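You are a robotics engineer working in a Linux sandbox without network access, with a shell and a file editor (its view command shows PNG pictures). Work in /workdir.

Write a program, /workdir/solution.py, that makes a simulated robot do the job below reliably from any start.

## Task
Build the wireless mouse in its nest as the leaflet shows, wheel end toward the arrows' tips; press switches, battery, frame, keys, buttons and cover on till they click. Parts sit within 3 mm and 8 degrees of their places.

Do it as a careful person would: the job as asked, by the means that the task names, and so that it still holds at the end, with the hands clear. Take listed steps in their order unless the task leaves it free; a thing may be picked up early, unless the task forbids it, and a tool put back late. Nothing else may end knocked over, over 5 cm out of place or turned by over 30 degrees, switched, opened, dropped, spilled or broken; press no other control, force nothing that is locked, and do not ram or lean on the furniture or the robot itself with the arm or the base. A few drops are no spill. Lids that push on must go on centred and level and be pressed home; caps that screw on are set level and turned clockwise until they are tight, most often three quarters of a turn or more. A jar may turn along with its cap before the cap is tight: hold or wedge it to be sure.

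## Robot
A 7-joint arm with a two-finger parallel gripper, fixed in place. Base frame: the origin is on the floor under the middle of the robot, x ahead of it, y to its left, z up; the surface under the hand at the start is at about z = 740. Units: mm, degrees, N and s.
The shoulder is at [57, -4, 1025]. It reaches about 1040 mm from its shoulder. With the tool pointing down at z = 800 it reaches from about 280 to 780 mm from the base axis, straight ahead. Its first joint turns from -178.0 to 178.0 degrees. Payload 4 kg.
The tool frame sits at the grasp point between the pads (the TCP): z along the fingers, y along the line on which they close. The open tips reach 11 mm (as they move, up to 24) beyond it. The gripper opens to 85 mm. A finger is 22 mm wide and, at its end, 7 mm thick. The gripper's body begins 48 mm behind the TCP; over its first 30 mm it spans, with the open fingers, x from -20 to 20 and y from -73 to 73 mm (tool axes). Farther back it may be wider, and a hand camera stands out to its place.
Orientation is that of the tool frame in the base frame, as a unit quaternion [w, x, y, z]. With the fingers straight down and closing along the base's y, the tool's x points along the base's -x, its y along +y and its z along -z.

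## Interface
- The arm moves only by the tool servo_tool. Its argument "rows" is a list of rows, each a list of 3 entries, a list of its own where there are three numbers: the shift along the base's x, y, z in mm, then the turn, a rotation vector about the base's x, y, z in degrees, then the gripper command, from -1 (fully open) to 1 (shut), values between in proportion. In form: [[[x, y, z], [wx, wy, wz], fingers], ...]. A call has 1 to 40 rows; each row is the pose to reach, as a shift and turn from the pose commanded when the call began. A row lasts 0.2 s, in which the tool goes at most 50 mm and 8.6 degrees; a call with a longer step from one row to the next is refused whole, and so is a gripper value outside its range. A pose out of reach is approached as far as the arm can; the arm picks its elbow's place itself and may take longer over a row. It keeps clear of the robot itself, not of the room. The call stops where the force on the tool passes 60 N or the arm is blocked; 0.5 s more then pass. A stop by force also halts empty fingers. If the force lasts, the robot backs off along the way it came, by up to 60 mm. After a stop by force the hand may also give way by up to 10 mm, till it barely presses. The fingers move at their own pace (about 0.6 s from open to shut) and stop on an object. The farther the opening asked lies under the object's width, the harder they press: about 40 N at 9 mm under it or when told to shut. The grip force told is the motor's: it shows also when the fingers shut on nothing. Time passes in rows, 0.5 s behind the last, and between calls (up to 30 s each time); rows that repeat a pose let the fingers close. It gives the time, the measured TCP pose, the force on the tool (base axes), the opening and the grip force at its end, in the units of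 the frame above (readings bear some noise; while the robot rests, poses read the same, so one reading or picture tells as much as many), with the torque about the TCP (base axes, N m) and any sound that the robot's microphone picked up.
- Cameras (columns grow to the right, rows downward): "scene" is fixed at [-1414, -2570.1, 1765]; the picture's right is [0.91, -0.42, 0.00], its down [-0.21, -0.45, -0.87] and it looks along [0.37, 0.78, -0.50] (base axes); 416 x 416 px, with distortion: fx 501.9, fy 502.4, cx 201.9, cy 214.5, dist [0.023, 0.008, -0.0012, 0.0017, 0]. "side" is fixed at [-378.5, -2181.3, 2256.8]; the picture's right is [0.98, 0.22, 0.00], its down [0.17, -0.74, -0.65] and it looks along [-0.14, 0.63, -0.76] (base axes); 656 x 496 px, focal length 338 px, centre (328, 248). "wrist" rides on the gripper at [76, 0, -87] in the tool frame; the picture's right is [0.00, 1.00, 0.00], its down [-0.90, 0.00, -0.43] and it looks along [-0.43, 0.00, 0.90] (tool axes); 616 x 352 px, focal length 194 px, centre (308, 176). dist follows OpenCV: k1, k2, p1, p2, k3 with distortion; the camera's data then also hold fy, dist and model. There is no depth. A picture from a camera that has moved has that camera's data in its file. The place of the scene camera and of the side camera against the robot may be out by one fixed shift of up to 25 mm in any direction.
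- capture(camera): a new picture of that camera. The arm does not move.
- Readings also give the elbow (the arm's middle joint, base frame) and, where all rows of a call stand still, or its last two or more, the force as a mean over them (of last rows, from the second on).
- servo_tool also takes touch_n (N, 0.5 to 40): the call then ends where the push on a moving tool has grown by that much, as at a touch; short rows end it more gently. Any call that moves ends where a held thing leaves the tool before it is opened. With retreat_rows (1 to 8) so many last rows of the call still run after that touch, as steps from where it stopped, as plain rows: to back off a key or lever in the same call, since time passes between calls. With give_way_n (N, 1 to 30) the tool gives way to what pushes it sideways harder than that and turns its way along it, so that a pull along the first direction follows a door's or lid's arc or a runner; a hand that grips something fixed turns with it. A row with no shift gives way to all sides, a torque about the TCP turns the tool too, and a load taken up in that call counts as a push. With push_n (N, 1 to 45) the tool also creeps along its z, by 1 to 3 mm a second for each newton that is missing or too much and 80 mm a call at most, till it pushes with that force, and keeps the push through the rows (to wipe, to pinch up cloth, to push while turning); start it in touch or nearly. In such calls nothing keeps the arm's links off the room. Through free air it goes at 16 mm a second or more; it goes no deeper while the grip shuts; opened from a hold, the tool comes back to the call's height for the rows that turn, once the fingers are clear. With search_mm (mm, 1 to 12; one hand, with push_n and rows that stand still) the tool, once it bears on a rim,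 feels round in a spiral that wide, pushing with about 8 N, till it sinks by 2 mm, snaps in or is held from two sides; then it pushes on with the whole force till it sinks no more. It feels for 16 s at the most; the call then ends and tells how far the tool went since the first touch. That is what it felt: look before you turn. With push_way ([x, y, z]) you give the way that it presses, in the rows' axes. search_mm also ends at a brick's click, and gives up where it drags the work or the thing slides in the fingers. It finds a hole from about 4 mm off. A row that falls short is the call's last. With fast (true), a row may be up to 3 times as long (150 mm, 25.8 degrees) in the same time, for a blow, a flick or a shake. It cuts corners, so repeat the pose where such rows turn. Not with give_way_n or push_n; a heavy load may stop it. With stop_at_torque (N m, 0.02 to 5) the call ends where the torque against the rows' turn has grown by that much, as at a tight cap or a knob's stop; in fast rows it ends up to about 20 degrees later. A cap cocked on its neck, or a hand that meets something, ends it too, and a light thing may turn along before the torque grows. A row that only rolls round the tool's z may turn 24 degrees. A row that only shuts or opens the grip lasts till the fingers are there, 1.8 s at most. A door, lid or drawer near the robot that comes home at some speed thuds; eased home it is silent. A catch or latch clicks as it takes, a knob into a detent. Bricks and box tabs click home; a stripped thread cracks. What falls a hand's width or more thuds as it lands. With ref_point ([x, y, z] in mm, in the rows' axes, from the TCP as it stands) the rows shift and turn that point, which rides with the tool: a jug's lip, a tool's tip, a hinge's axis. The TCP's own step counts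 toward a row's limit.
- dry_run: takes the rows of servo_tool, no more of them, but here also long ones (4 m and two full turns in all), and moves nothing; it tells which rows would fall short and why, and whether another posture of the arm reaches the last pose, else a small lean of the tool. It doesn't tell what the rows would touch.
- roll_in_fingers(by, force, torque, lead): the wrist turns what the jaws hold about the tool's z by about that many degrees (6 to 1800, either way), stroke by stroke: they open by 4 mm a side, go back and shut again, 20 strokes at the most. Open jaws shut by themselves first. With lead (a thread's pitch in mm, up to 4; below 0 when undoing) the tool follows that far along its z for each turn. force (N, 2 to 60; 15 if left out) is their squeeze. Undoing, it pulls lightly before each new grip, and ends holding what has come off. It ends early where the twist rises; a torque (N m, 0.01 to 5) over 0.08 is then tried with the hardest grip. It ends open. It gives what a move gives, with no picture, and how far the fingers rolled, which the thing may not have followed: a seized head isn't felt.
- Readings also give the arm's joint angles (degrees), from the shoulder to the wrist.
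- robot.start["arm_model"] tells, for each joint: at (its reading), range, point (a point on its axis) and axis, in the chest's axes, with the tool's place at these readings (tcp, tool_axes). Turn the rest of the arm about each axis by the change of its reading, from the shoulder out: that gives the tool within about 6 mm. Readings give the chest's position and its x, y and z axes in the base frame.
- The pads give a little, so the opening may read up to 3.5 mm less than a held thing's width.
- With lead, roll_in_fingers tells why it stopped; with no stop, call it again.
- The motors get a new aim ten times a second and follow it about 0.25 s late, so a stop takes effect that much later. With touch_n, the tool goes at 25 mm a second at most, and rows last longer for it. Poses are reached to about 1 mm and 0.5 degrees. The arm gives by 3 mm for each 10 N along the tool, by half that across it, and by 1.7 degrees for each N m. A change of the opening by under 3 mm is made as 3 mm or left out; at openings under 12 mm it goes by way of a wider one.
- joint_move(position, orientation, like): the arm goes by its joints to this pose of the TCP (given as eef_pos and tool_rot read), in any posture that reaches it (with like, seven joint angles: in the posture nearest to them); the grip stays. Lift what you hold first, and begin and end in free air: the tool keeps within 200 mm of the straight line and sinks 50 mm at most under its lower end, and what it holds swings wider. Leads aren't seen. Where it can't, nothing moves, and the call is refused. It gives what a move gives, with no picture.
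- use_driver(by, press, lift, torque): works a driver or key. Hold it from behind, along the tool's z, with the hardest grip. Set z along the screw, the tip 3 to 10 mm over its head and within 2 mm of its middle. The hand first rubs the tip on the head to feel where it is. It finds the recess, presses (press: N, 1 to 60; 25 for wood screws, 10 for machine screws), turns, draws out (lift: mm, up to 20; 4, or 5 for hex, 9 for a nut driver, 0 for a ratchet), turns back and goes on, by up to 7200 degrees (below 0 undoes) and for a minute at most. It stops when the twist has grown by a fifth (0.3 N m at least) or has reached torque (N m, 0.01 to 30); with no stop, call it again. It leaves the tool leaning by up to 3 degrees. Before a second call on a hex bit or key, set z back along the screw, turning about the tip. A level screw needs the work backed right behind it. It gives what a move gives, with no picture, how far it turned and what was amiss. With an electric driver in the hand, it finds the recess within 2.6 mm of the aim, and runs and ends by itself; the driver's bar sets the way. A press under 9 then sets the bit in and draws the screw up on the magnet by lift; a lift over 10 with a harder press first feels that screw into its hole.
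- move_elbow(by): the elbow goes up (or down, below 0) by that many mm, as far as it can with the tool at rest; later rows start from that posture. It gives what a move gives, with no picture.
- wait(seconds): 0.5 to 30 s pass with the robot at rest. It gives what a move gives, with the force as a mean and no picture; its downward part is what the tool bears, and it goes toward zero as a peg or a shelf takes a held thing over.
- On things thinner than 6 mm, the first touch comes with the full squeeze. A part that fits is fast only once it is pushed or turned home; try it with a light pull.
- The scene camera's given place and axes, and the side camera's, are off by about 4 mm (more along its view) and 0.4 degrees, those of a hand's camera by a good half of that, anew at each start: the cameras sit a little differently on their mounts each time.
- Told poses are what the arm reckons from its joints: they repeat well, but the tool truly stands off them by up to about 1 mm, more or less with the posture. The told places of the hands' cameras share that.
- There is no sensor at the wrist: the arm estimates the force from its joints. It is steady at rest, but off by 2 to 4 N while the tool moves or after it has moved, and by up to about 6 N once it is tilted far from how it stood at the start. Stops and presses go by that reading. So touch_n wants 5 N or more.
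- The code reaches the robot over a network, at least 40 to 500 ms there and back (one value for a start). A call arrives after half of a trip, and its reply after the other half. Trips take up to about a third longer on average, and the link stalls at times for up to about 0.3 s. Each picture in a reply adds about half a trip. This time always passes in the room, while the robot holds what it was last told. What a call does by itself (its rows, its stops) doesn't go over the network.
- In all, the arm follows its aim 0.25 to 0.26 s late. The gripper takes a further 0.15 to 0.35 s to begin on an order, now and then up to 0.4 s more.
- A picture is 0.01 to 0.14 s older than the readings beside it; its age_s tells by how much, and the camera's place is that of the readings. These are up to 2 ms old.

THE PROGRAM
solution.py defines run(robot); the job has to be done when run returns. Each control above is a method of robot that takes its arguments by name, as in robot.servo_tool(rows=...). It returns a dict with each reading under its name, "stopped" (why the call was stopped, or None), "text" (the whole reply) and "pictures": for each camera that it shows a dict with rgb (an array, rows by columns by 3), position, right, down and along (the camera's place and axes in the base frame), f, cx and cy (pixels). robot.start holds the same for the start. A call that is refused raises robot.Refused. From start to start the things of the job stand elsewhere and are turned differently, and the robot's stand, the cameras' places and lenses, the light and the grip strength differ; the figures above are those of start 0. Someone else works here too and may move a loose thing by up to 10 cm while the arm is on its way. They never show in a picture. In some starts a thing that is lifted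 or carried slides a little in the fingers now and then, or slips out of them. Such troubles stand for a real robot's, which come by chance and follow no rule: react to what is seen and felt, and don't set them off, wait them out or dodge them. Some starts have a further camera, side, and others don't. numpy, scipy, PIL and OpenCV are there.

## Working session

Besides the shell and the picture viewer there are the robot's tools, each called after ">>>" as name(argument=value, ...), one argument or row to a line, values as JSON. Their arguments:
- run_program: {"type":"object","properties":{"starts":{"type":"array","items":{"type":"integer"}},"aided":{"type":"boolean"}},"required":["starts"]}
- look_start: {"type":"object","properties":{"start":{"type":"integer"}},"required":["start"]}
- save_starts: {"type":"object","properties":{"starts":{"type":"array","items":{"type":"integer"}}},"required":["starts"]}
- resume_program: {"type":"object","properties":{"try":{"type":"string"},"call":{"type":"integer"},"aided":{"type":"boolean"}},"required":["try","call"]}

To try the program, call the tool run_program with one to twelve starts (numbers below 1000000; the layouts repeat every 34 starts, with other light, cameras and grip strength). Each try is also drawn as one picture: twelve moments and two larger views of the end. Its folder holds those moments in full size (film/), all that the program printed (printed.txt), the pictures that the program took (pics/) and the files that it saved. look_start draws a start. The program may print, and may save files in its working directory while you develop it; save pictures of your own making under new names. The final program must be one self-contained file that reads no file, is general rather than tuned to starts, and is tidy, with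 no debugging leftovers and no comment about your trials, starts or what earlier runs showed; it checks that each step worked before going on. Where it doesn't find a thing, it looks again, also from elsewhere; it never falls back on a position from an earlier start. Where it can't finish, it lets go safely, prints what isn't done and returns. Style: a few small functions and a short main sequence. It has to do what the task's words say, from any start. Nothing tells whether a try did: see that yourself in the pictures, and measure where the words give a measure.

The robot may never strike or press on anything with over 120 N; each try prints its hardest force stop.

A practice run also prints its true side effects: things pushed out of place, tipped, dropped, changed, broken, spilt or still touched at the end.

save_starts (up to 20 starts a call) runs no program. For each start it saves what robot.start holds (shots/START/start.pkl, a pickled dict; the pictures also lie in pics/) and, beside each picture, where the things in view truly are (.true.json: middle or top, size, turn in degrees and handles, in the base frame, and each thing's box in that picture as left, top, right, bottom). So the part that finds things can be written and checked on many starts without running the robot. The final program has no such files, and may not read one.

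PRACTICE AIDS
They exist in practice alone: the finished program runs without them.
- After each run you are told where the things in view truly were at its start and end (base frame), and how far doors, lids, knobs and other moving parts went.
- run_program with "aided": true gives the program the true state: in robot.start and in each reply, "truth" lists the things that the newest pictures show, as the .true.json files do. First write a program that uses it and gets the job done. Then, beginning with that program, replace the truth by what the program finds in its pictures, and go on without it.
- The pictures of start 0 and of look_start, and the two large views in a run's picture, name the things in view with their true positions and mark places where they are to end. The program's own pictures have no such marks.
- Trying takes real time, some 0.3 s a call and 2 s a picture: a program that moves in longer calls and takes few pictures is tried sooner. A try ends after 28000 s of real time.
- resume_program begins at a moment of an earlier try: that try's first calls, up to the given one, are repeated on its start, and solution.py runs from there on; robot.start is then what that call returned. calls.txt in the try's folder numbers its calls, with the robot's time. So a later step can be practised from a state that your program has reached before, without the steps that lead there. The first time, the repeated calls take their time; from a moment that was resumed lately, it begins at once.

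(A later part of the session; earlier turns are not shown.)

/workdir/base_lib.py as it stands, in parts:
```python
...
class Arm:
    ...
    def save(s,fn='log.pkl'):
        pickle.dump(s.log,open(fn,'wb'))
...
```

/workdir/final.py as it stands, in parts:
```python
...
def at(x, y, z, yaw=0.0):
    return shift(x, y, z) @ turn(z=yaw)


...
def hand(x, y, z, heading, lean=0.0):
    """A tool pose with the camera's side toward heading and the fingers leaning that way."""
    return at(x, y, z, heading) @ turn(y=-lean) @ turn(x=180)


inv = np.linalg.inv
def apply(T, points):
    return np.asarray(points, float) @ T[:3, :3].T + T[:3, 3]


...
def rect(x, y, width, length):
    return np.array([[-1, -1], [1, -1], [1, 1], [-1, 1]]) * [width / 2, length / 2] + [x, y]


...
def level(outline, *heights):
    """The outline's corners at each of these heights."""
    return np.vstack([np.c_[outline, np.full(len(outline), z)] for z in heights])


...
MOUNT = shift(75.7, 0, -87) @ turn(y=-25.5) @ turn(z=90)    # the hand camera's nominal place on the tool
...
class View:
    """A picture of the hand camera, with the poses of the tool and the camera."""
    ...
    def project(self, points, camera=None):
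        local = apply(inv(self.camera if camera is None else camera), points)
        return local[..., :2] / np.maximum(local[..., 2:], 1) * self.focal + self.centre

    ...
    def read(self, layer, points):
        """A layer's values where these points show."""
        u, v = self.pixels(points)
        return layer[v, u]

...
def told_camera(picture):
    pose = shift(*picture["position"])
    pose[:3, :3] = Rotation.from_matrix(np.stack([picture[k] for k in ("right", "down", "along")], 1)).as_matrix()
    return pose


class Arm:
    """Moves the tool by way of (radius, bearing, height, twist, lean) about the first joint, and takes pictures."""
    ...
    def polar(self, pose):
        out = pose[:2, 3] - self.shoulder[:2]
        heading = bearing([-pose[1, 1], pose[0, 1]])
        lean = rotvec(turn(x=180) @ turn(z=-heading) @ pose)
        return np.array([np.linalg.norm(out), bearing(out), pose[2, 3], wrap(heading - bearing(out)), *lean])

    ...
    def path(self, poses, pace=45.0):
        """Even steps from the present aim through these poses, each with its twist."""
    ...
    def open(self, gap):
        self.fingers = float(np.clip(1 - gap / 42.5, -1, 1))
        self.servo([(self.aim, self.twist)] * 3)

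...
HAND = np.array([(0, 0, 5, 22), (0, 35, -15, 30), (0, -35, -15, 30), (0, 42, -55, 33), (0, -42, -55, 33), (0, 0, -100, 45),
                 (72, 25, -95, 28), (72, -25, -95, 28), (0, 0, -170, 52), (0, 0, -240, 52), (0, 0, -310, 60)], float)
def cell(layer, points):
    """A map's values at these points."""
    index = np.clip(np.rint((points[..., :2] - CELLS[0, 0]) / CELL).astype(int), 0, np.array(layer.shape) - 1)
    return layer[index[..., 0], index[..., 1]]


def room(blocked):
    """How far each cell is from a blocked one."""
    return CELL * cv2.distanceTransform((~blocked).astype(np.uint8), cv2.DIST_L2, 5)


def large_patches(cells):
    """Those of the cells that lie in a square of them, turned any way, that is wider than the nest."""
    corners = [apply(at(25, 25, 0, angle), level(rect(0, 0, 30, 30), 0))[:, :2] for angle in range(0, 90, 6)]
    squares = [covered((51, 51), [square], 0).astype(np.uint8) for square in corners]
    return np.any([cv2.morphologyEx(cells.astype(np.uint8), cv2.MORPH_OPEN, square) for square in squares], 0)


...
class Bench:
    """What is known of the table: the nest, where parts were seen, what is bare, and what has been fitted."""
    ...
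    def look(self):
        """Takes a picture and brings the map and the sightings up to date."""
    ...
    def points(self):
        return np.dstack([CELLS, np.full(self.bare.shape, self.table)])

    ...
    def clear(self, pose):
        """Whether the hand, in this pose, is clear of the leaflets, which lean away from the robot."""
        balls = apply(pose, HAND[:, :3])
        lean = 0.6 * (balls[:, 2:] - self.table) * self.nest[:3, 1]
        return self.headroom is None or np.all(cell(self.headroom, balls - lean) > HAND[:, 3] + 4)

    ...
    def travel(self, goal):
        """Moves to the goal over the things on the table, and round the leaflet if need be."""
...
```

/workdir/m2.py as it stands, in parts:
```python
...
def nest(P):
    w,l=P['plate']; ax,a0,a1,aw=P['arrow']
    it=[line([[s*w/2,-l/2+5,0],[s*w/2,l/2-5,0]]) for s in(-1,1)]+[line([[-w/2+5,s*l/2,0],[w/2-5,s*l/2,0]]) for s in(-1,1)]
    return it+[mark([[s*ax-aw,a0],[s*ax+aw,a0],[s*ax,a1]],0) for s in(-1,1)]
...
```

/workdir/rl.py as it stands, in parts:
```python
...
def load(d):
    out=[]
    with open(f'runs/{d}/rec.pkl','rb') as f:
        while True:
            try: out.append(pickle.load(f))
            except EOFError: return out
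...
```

View /workdir/v/seq.png

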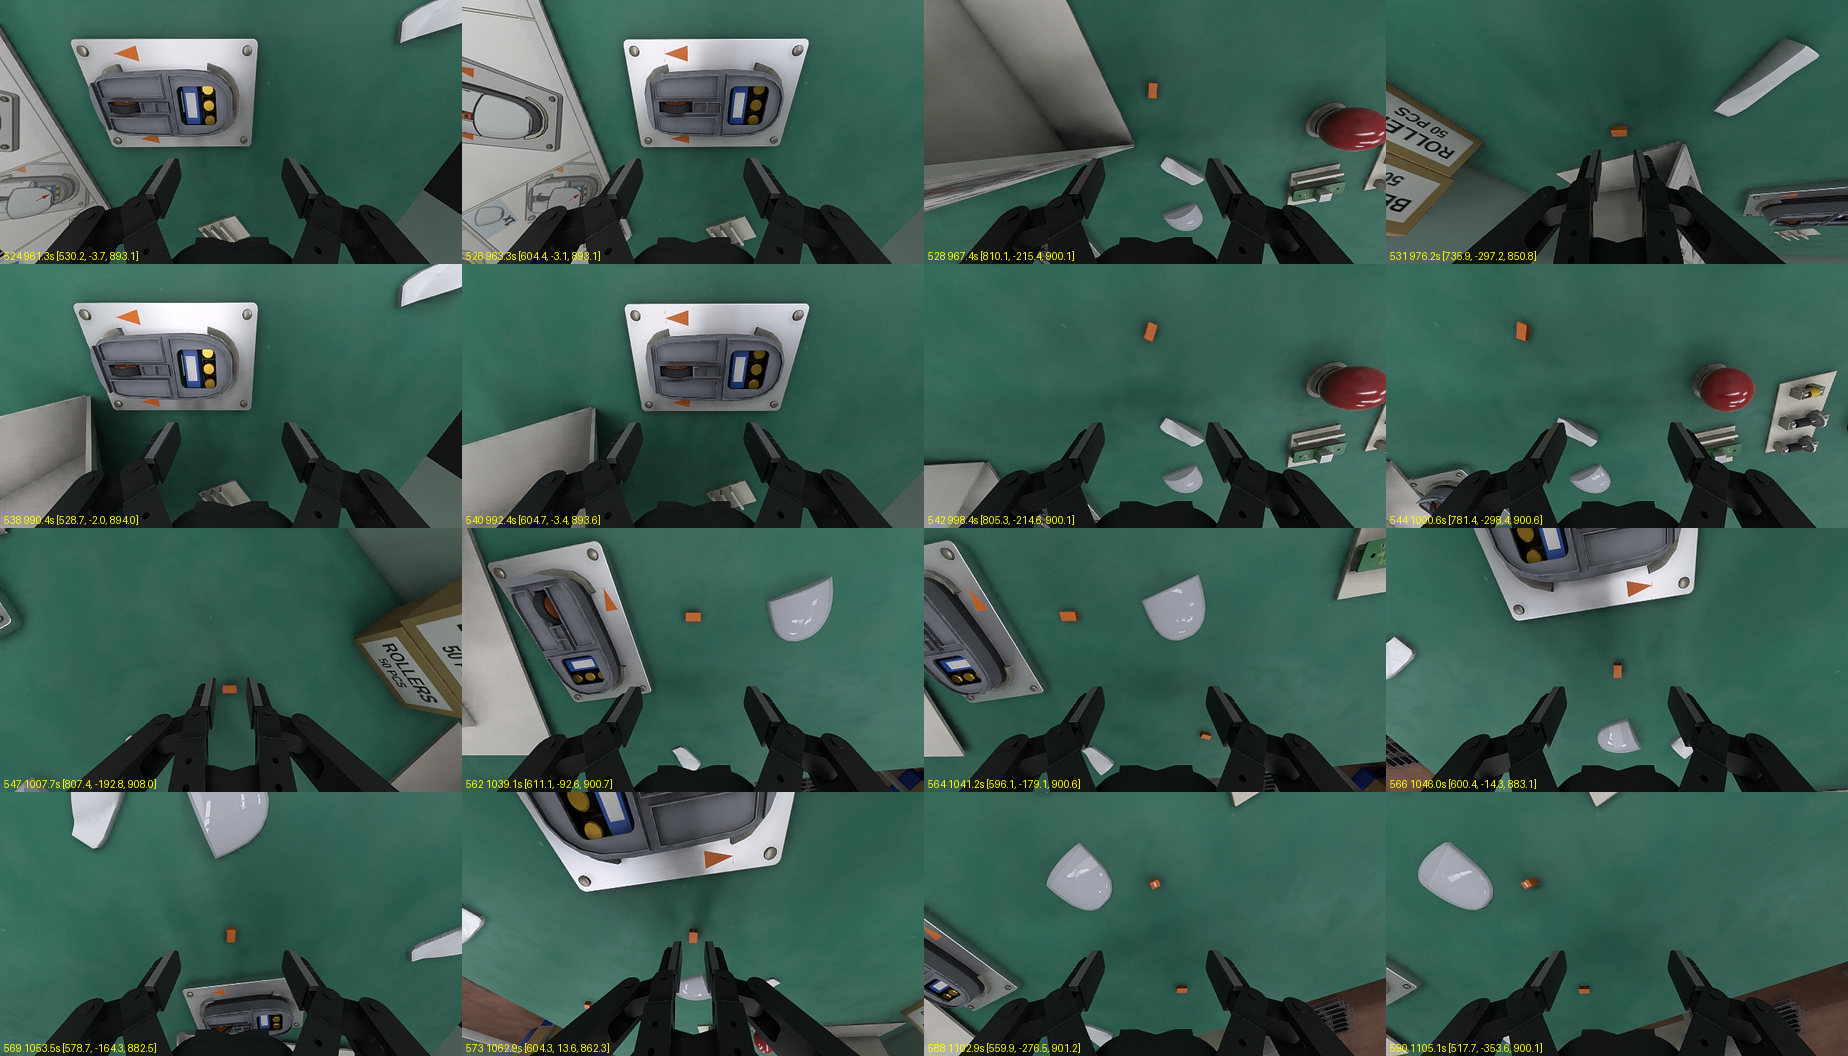

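```bash
cd /workdir && python - <<'E'
import glob, os, json, numpy as np
from PIL import Image
d='runs/048_start204'
caps = [l.split() for l in open(d+'/calls.txt') if 'capture' in l]
ps = sorted(glob.glob(d+'/pics/*_wrist.png'), key=lambda p:int(os.path.basename(p).split('_')[0]))[1:]
P={int(c[0]):p for c,p in zip(caps,ps)}
for k in (526,528,531,538): print(k,P[k],open(P[k][:-3]+'json').read())
M=Image.new('RGB',(1848,1056))
for i,k in enumerate((528,531,538,540)): M.paste(Image.open(P[k]).resize((924,528),Image.LANCZOS),(924*(i%2),528*(i//2)))
M.save('v/seq.png')
j=json.load(open(P[528][:-3]+'json')); R=np.array([j['right'],j['down'],j['along']]).T
r=R@[(280-308)/194.2,(193-176)/194.2,1]; e=np.array(j['position']); print(e+r*(740-e[2])/r[2])
E
cat > solution.py <<'E'
def run(robot):
    print({k: v for k, v in robot.start.items() if k in ('eef_pos', 'tool_rot', 'wrist_force', 'finger_gap', 'joint angles', 'stopped', 'heard', 'clock')})
    for cam in ('side', 'wrist'):
        try:
            r = robot.capture(camera=cam)
            print([t for t in r.get('truth', []) if 'leaflet' in t['name']])
        except robot.Refused: pass
E
```

```text
526 runs/048_start204/pics/583_wrist.png {"position": [604.4, -3.1, 893.1], "right": [-1.0, 0.0031, 0.0002], "down": [0.003, 0.9025, 0.4306], "along": [0.0012, 0.4306, -0.9025], "f": 194.2, "cx": 308.0, "cy": 176.0, "age_s": 0.055}
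528 runs/048_start204/pics/585_wrist.png {"position": [810.1, -215.4, 900.1], "right": [-0.2794, -0.9602, -0.0036], "down": [-0.867, 0.2507, 0.4307], "along": [-0.4126, 0.1235, -0.9025], "f": 194.2, "cx": 308.0, "cy": 176.0, "age_s": 0.039}
531 runs/048_start204/pics/588_wrist.png {"position": [735.9, -297.2, 850.8], "right": [-0.8965, 0.4346, -0.0858], "down": [0.2501, 0.6565, 0.7117], "along": [0.3656, 0.6166, -0.6972], "f": 194.2, "cx": 308.0, "cy": 176.0, "age_s": 0.033}
538 runs/048_start204/pics/596_wrist.png {"position": [528.7, -2.0, 894.0], "right": [-1.0, 0.0012, -0.0066], "down": [-0.0017, 0.9048, 0.4257], "along": [0.0065, 0.4257, -0.9048], "f": 194.2, "cx": 308.0, "cy": 176.0, "age_s": 0.037}
[ 727.07267043 -162.81207177  740.        ]
```

View /workdir/v/seq.png

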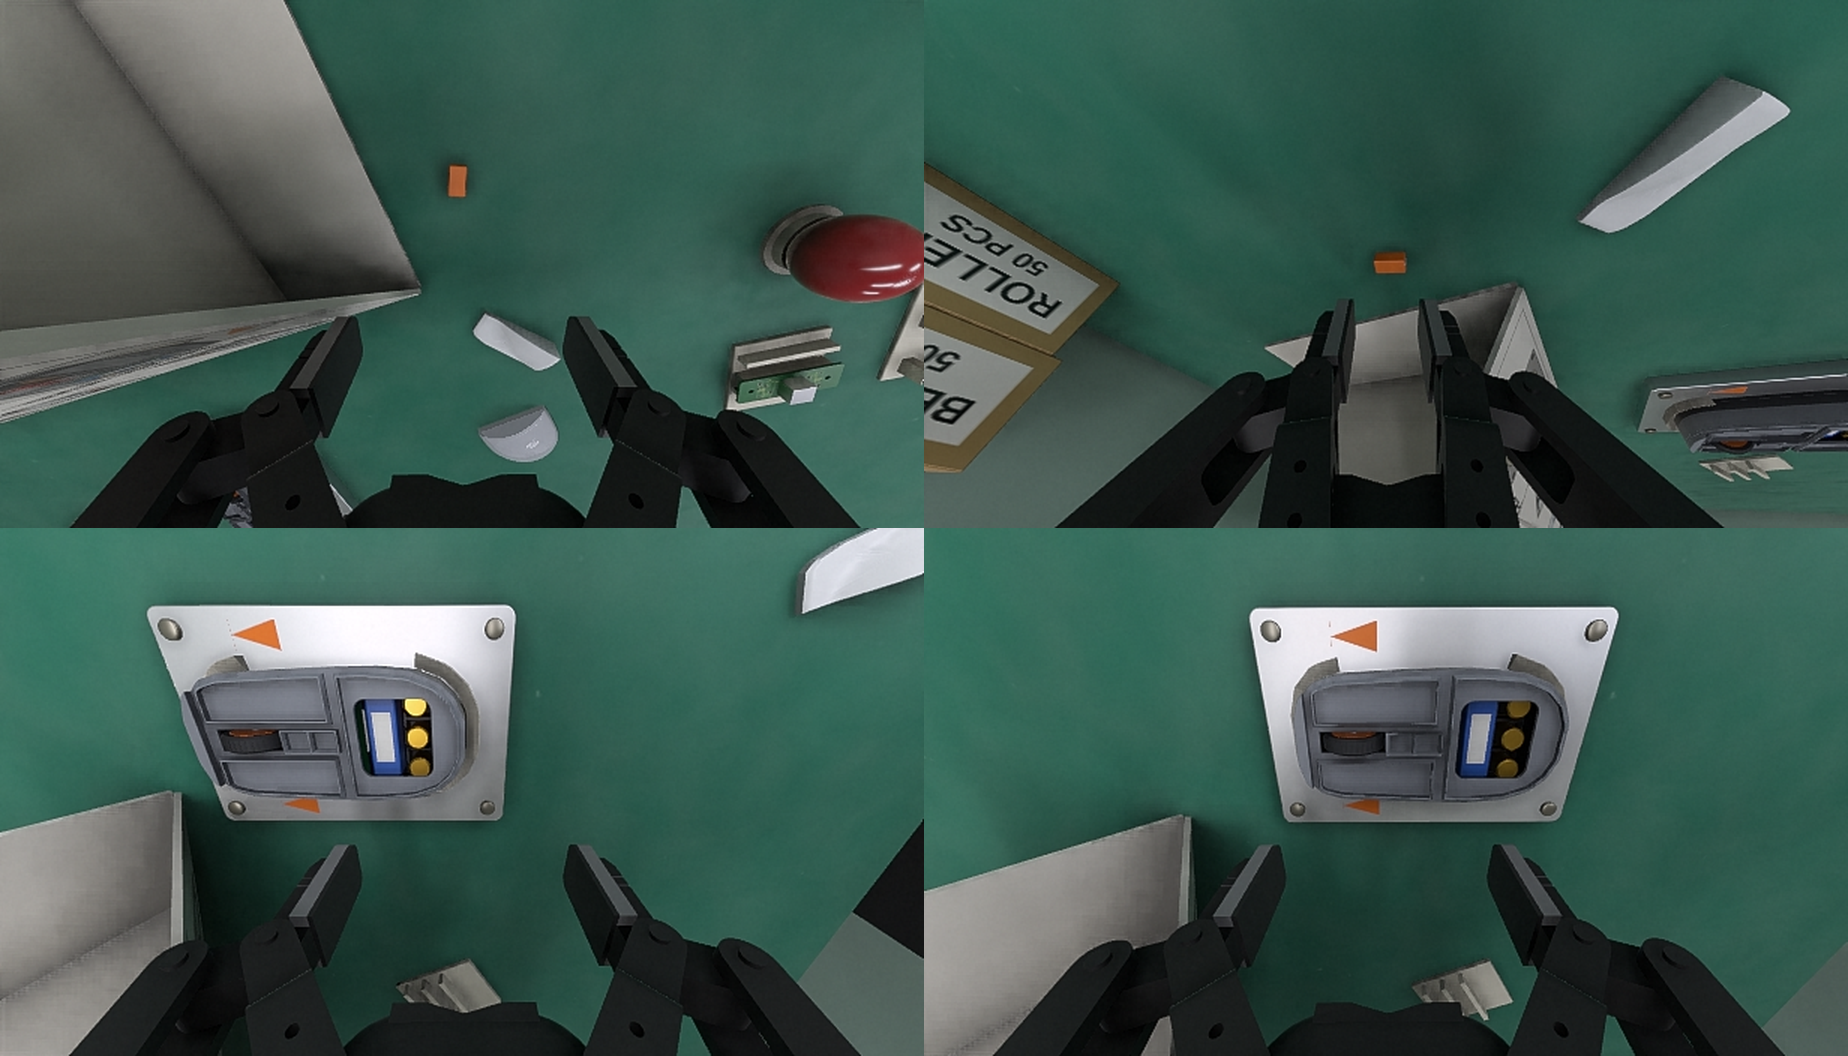

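>>> resume_program(
  try="048_start204",
  call=536,
  aided=true,
)

```text
start 204: the program ran to its end; ended at 989 s after 2 calls; force stops 0; side effects: none; picture: runs/049_start204/film.png
truly, at the start (base frame, mm): mouse bottom middle [510.0, 145.0, 749.0], turned 113.0 degrees; sensor lens middle [459.0, 3.0, 746.0], turned -115.0 degrees; mouse board middle [547.0, 258.0, 757.0], turned -62.0 degrees; scroll wheel middle [691.0, 359.0, 758.0], turned -13.0 degrees; micro switch middle [370.0, 338.0, 743.0], turned 28.0 degrees; micro switch middle [461.0, 55.0, 743.0], turned -140.0 degrees; battery pack middle [745.0, -314.0, 746.0], turned -8.0 degrees; mouse frame middle [564.0, -85.0, 748.0], turned -90.0 degrees; speed key middle [383.0, -223.0, 743.0], turned 13.0 degrees; left mouse button middle [674.0, -210.0, 748.0], turned -45.0 degrees; right mouse button middle [358.0, -40.0, 748.0], turned -69.0 degrees; palm cover middle [572.0, -198.0, 748.0], turned -76.0 degrees; mouse leaflet middle [814.0, 50.0, 873.0], turned -87.0 degrees; trackball board middle [594.0, -385.0, 757.0], turned -90.0 degrees; board rest middle [594.0, -385.0, 746.0], turned -90.0 degrees; red ball middle [699.0, -385.0, 765.0], turned -90.0 degrees
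truly, at the end (base frame, mm): mouse bottom middle [585.0, 30.0, 759.0], turned -90.0 degrees; scroll wheel middle [618.0, 30.0, 766.0], turned 0.0 degrees; micro switch middle [474.0, 409.0, 743.0], turned 12.0 degrees; mouse frame middle [585.0, 30.0, 766.0], turned -90.0 degrees; speed key middle [778.0, -218.0, 743.0], turned 58.0 degrees; left mouse button middle [674.0, -210.0, 748.0], turned -45.0 degrees; red ball middle [699.0, -385.0, 765.0], turned -90.0 degrees; stock pack middle [995.0, -292.0, 815.0], turned -91.0 degrees; stock pack middle [994.0, -298.0, 765.0], turned -90.0 degrees; mouse leaflet middle [814.0, 50.0, 873.0], turned -87.0 degrees; board rest middle [594.0, -385.0, 746.0], turned -90.0 degrees; roller holder middle [619.0, -490.0, 748.0], turned -90.0 degrees; trackball leaflet middle [908.0, -610.0, 873.0], turned -90.0 degrees; trackball base middle [621.0, -610.0, 748.0], turned -90.0 degrees
{'stopped': None, 'clock': 989.0, 'eef_pos': [782.5, -206.9, 793.6], 'tool_rot': [0.172, -0.52, 0.835, 0.056], 'wrist_force': [-0.6, -0.2, 0.7], 'finger_gap': 85.3, 'joint angles': [-22.1, 73.9, 10.4, 26.8, -31.1, 75.6, -84.9]}
[]
[{'name': 'mouse leaflet', 'centre': [814.0, 50.0, 873.0], 'size': [420.0, 193.0, 265.0], 'yaw': -87.0, 'tilt': 0, 'foot_top_z': [740.0, 1005.0]}, {'name': 'trackball leaflet', 'centre': [908.0, -610.0, 873.0], 'size': [420.0, 193.0, 265.0], 'yaw': -90.0, 'tilt': 0, 'foot_top_z': [740.0, 1005.0]}]
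```

```bash
cd /workdir && cat > lf1.py <<'E'
import glob, os, json, pickle, numpy as np, cv2
from PIL import Image
import final as F
from final import *
np.set_printoptions(suppress=True, precision=1, linewidth=200)
d='runs/048_start204'
ps = sorted(glob.glob(d+'/pics/*_wrist.png'), key=lambda p:int(os.path.basename(p).split('_')[0]))[1:]
def pic(p):
    j=json.load(open(p[:-3]+'json')); j['rgb']=np.array(Image.open(p).convert('RGB')); return j
class R: start=pickle.load(open('shots/0/start.pkl','rb'))
arm=Arm(R); bench=Bench(arm); bench.nest=at(585,30,750,-90)
for p in ps[:15]:
    j=pic(p); arm.view=lambda: View(j, told_camera(j)@inv(MOUNT), MOUNT, 85)
    bench.look()
behind = apply(inv(bench.nest), bench.points())[..., 1] > -100
bench.headroom = room(large_patches(binary_fill_holes(~bench.ever_bare & behind)))
arm.reading={'eef_pos': [782.5, -206.9, 793.6], 'tool_rot': [0.172, -0.52, 0.835, 0.056],'finger_gap': 85.3, 'joint angles': [-22.1, 73.9, 10.4, 26.8, -31.1, 75.6, -84.9]}
arm.aim=arm.tool; arm.twist=arm.polar(arm.aim)[3]; print(arm.polar(arm.aim))
got=[]
arm.go=lambda *poses, pace=45: got.extend(poses)
bench.travel(bench.nest @ hand(-44,-55,56,0))
for p in got: print(p[:3,3])
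img=np.dstack([bench.ever_bare*120+(bench.headroom==0)*60]*3).astype(np.uint8); img=cv2.resize(img,None,fx=4,fy=4,interpolation=0)
px=lambda p:(int(p[1]+1000+2),int(p[0]+100+2))
L=at(814,50,740,-87)
cv2.polylines(img,[np.array([px(c) for c in apply(L,level(rect(0,0,420,193),0))])],True,(0,255,0))
for pose,_ in arm.path(got,25):
    b=apply(pose,HAND[:,:3]); l=apply(inv(L),b)
    print(pose[:3,3], arm.polar(pose)[3:], bench.clear(pose), (cell(bench.headroom,b-0.6*(b[:,2:]-740)*bench.nest[:3,1])-HAND[:,3]))
    cv2.circle(img,px(pose[:3,3]),2,(0,0,255),-1)
cv2.imwrite('v/a.png',img[400:1300,500:1500][::-1,::-1])
E
python lf1.py
```

```text
[ 751.6  -16.   793.6 -101.1    4.8  -20.3   -0.9]
[ 782.5 -206.9  799. ]
[ 742.5 -206.9  799. ]
[490.  74. 806.]
[530.  74. 806.]
[530.  74. 806.]
[ 782.5 -206.9  799. ] [-101.1    4.8  -20.3   -0.9] True [ 22.   18.   38.   50.9  47.   59.  133.5 127.8 105.5 162.2 207.7]
[ 762.5 -207.   799. ] [-100.6    4.8  -20.3   -0.9] True [ 23.6  36.3  38.   67.7  50.9  74.2 145.6 135.  121.4 178.1 223.6]
[ 742.5 -206.9  799. ] [-100.2    4.8  -20.3   -0.9] True [ 30.   49.1  41.2  83.7  54.9  90.1 161.5 147.1 137.4 194.1 240.4]
[ 732.8 -185.1  799.4] [-100.1    4.6  -19.1   -0.8] True [ 24.4  51.5  19.5  85.3  40.6  82.9 153.4 136.  131.8 187.7 239.6]
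[ 722.4 -164.   799.7] [-100.     4.3  -18.    -0.7] True [ 21.2  58.8  10.8  93.4  36.5  82.9 147.8 124.8 135.8 191.  238.9]
[ 711.4 -143.5  800.1] [-100.     4.1  -16.9   -0.6] True [ 30.   69.2   8.4 103.   31.7  90.9 146.2 119.1 139.1 194.2 242.2]
[ 699.8 -123.8  800.5] [-99.9   3.8 -15.8  -0.5] True [ 39.6  78.   18.  111.8  39.8  95.  155.  117.4 143.2 198.3 245.5]
[ 687.6 -104.7  800.9] [-99.9   3.5 -14.6  -0.5] True [ 50.   90.   26.8 123.   50.2 105.4 163.1 118.2 152.  201.6 248.7]
[674.9 -86.3 801.3] [-99.8   3.3 -13.5  -0.4] True [ 66.  102.   38.  135.   59.  115.8 171.2 126.3 160.8 211.9 252. ]
[661.6 -68.6 801.7] [-99.8   3.  -12.4  -0.3] True [ 77.2 115.6  50.  146.2  71.  127.  180.  134.4 168.  220.  262.4]
[647.9 -51.7 802.1] [-99.8   2.7 -11.3  -0.3] True [ 86.  126.   64.4 159.   82.9 138.2 191.2 144.  180.  228.  268.8]
[633.6 -35.6 802.5] [-99.7   2.4 -10.1  -0.2] True [103.6 145.2  74.8 172.6  91.8 151.  200.  153.6 194.4 240.  280. ]
[619.  -20.2 802.9] [-99.7   2.2  -9.   -0.2] True [122.  162.   93.2 191.  108.6 164.6 212.  164.8 204.  248.8 290.4]
[604.   -5.6 803.3] [-99.7   1.9  -7.9  -0.1] True [138.  174.  110.  207.  123.  183.  228.  180.  219.2 265.6 300. ]
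[588.5   8.2 803.7] [-99.7   1.6  -6.8  -0.1] True [153.2 188.4 122.  218.2 139.  195.  239.2 192.  236.  280.  315.2]
[572.8  21.2 804. ] [-99.7   1.4  -5.6  -0.1] True [166.8 202.  135.6 231.8 153.4 209.4 252.8 206.4 247.9 292.  328. ]
[556.7  33.4 804.4] [-99.7   1.1  -4.5  -0. ] True [182.  218.  150.  247.  167.  223.  264.  216.8 260.8 305.6 343.2]
[540.4  44.8 804.8] [-99.7   0.8  -3.4  -0. ] True [198.  238.  166.  263.  183.  239.  282.4 233.6 276.  320.  352. ]
[523.8  55.3 805.2] [-99.7   0.5  -2.3  -0. ] True [214. 254. 182. 283. 199. 255. 300. 252. 292. 332. 368.]
[507.   65.1 805.6] [-99.7   0.3  -1.1  -0. ] True [230. 270. 202. 299. 215. 271. 316. 264. 308. 348. 384.]
[490.  74. 806.] [-99.7  -0.   -0.    0. ] True [250. 286. 218. 315. 231. 287. 332. 280. 324. 364. 400.]
[510.   74.1 806. ] [-99.3  -0.   -0.    0. ] True [229.9 265.9 197.9 294.9 210.9 266.9 311.9 259.9 303.9 343.9 379.9]
[530.  74. 806.] [-98.9  -0.   -0.    0. ] True [210. 246. 178. 275. 191. 247. 292. 240. 284. 324. 360.]
[530.  74. 806.] [-98.9  -0.   -0.    0. ] True [210. 246. 178. 275. 191. 247. 292. 240. 284. 324. 360.]
```

View /workdir/v/a.png

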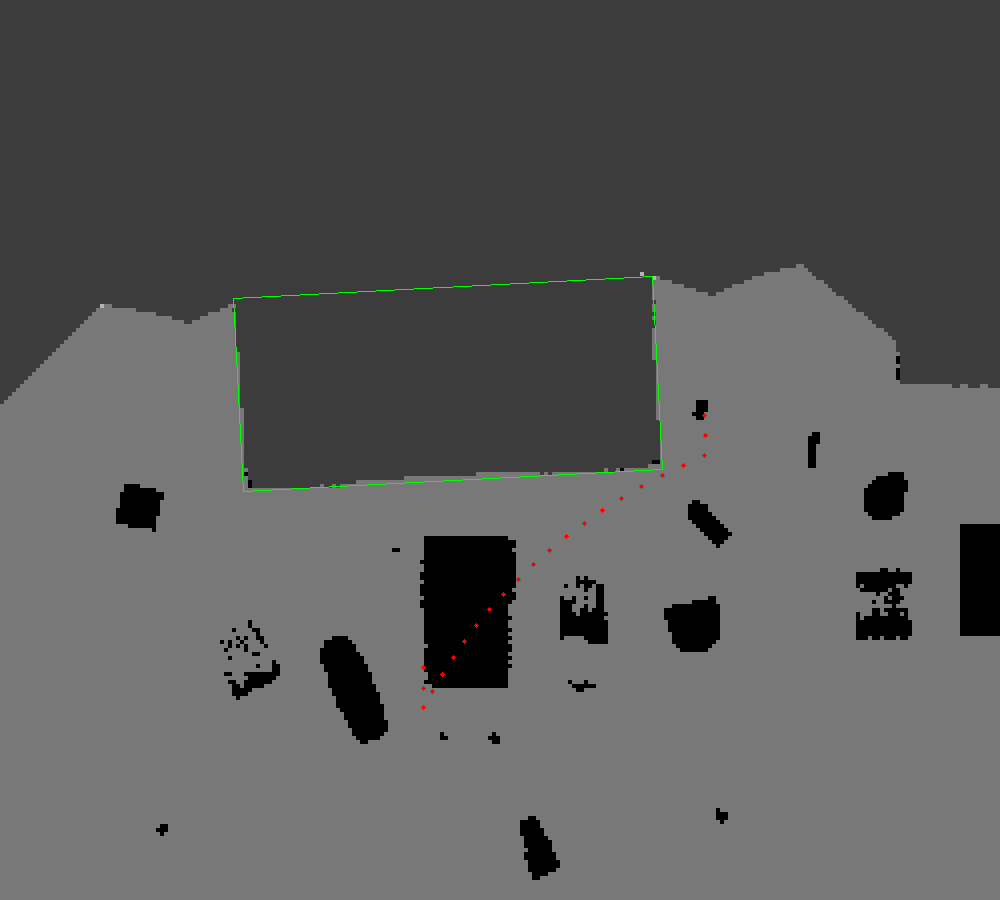

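```bash
cd /workdir; cat > lf2.py <<'E'
import pickle, numpy as np, glob, sys
from multiprocessing import Pool
PARTS={'mouse bottom','sensor lens','mouse board','micro switch','scroll wheel','brass weight','battery pack','mouse frame','speed key','left mouse button','right mouse button','palm cover'}
def one(d):
    try: f=open(d+'/rec.pkl','rb')
    except OSError: return ''
    seen={}; out=[]; i=-1
    try:
        while 1:
            n,k,o=pickle.load(f); i+=1
            for t in o.get('truth') or []:
                if t['name'] in PARTS or 'centre' not in t: continue
                c=np.array(t['centre']); L=seen.setdefault(t['name'],[])
                dist=min([np.linalg.norm(c-x) for x in L],default=None)
                if dist is None or dist>1.5:
                    if dist is not None and ('leaflet' in t['name'] or 'stand' in t['name'] or dist<25) and t['name'] not in('stock pack',): out.append('%d %s %.0f'%(i,t['name'],dist))
                    L.append(c)
    except (EOFError, pickle.UnpicklingError): pass
    return d+' '+'; '.join(out[:8])+'\n' if out else ''
ds=sorted(sum((glob.glob('runs/'+a) for a in sys.argv[1:]),[]))
print(len(ds)); print(''.join(Pool(4).map(one,ds)))
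E
time python lf2.py '0[2-4]*'
```

```text
108
runs/026_start3 644 mouse leaflet 6
runs/033_start3 288 mouse leaflet 3; 658 mouse leaflet 30; 664 mouse leaflet 16
runs/043_start71 619 mouse leaflet 46; 625 mouse leaflet 26
runs/044_start105 50 mouse leaflet 6; 64 mouse leaflet 2
runs/044_start68 58 mouse leaflet 3; 83 mouse leaflet 53
runs/044_start71 49 mouse leaflet 2

real	0m8.571s
user	0m6.430s
sys	0m3.928s
```

```bash
cd /workdir && cat > lf3.py <<'E'
import glob, os, json, pickle, numpy as np, cv2
from PIL import Image
from final import *
d='runs/048_start204'
ps = sorted(glob.glob(d+'/pics/*_wrist.png'), key=lambda p:int(os.path.basename(p).split('_')[0]))
L=at(814,50,740,-87)
M=[]
for p in (ps[0], ps[10], ps[14], d+'/pics/585_wrist.png'):
    j=json.load(open(p[:-3]+'json')); j['rgb']=np.array(Image.open(p).convert('RGB'))
    v=View(j, told_camera(j)@inv(MOUNT), MOUNT, 85)
    im=cv2.resize(j['rgb'][...,::-1],None,fx=1.5,fy=1.5,interpolation=cv2.INTER_CUBIC)
    for s,col in ((0.5,(0,255,0)),(0.6,(0,0,255))):
        for x in (-210,210):
            for z in range(0,266,15):
                q=(v.project(apply(L,[x,-96.5+s*z,z]))+0.5)*1.5
                cv2.circle(im,tuple(int(a) for a in q),1,col,-1)
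    M.append(im)
cv2.imwrite('v/a.png',np.vstack([np.hstack(M[:2]),np.hstack(M[2:])]))
E
python lf3.py
```

```text
(no output)
```

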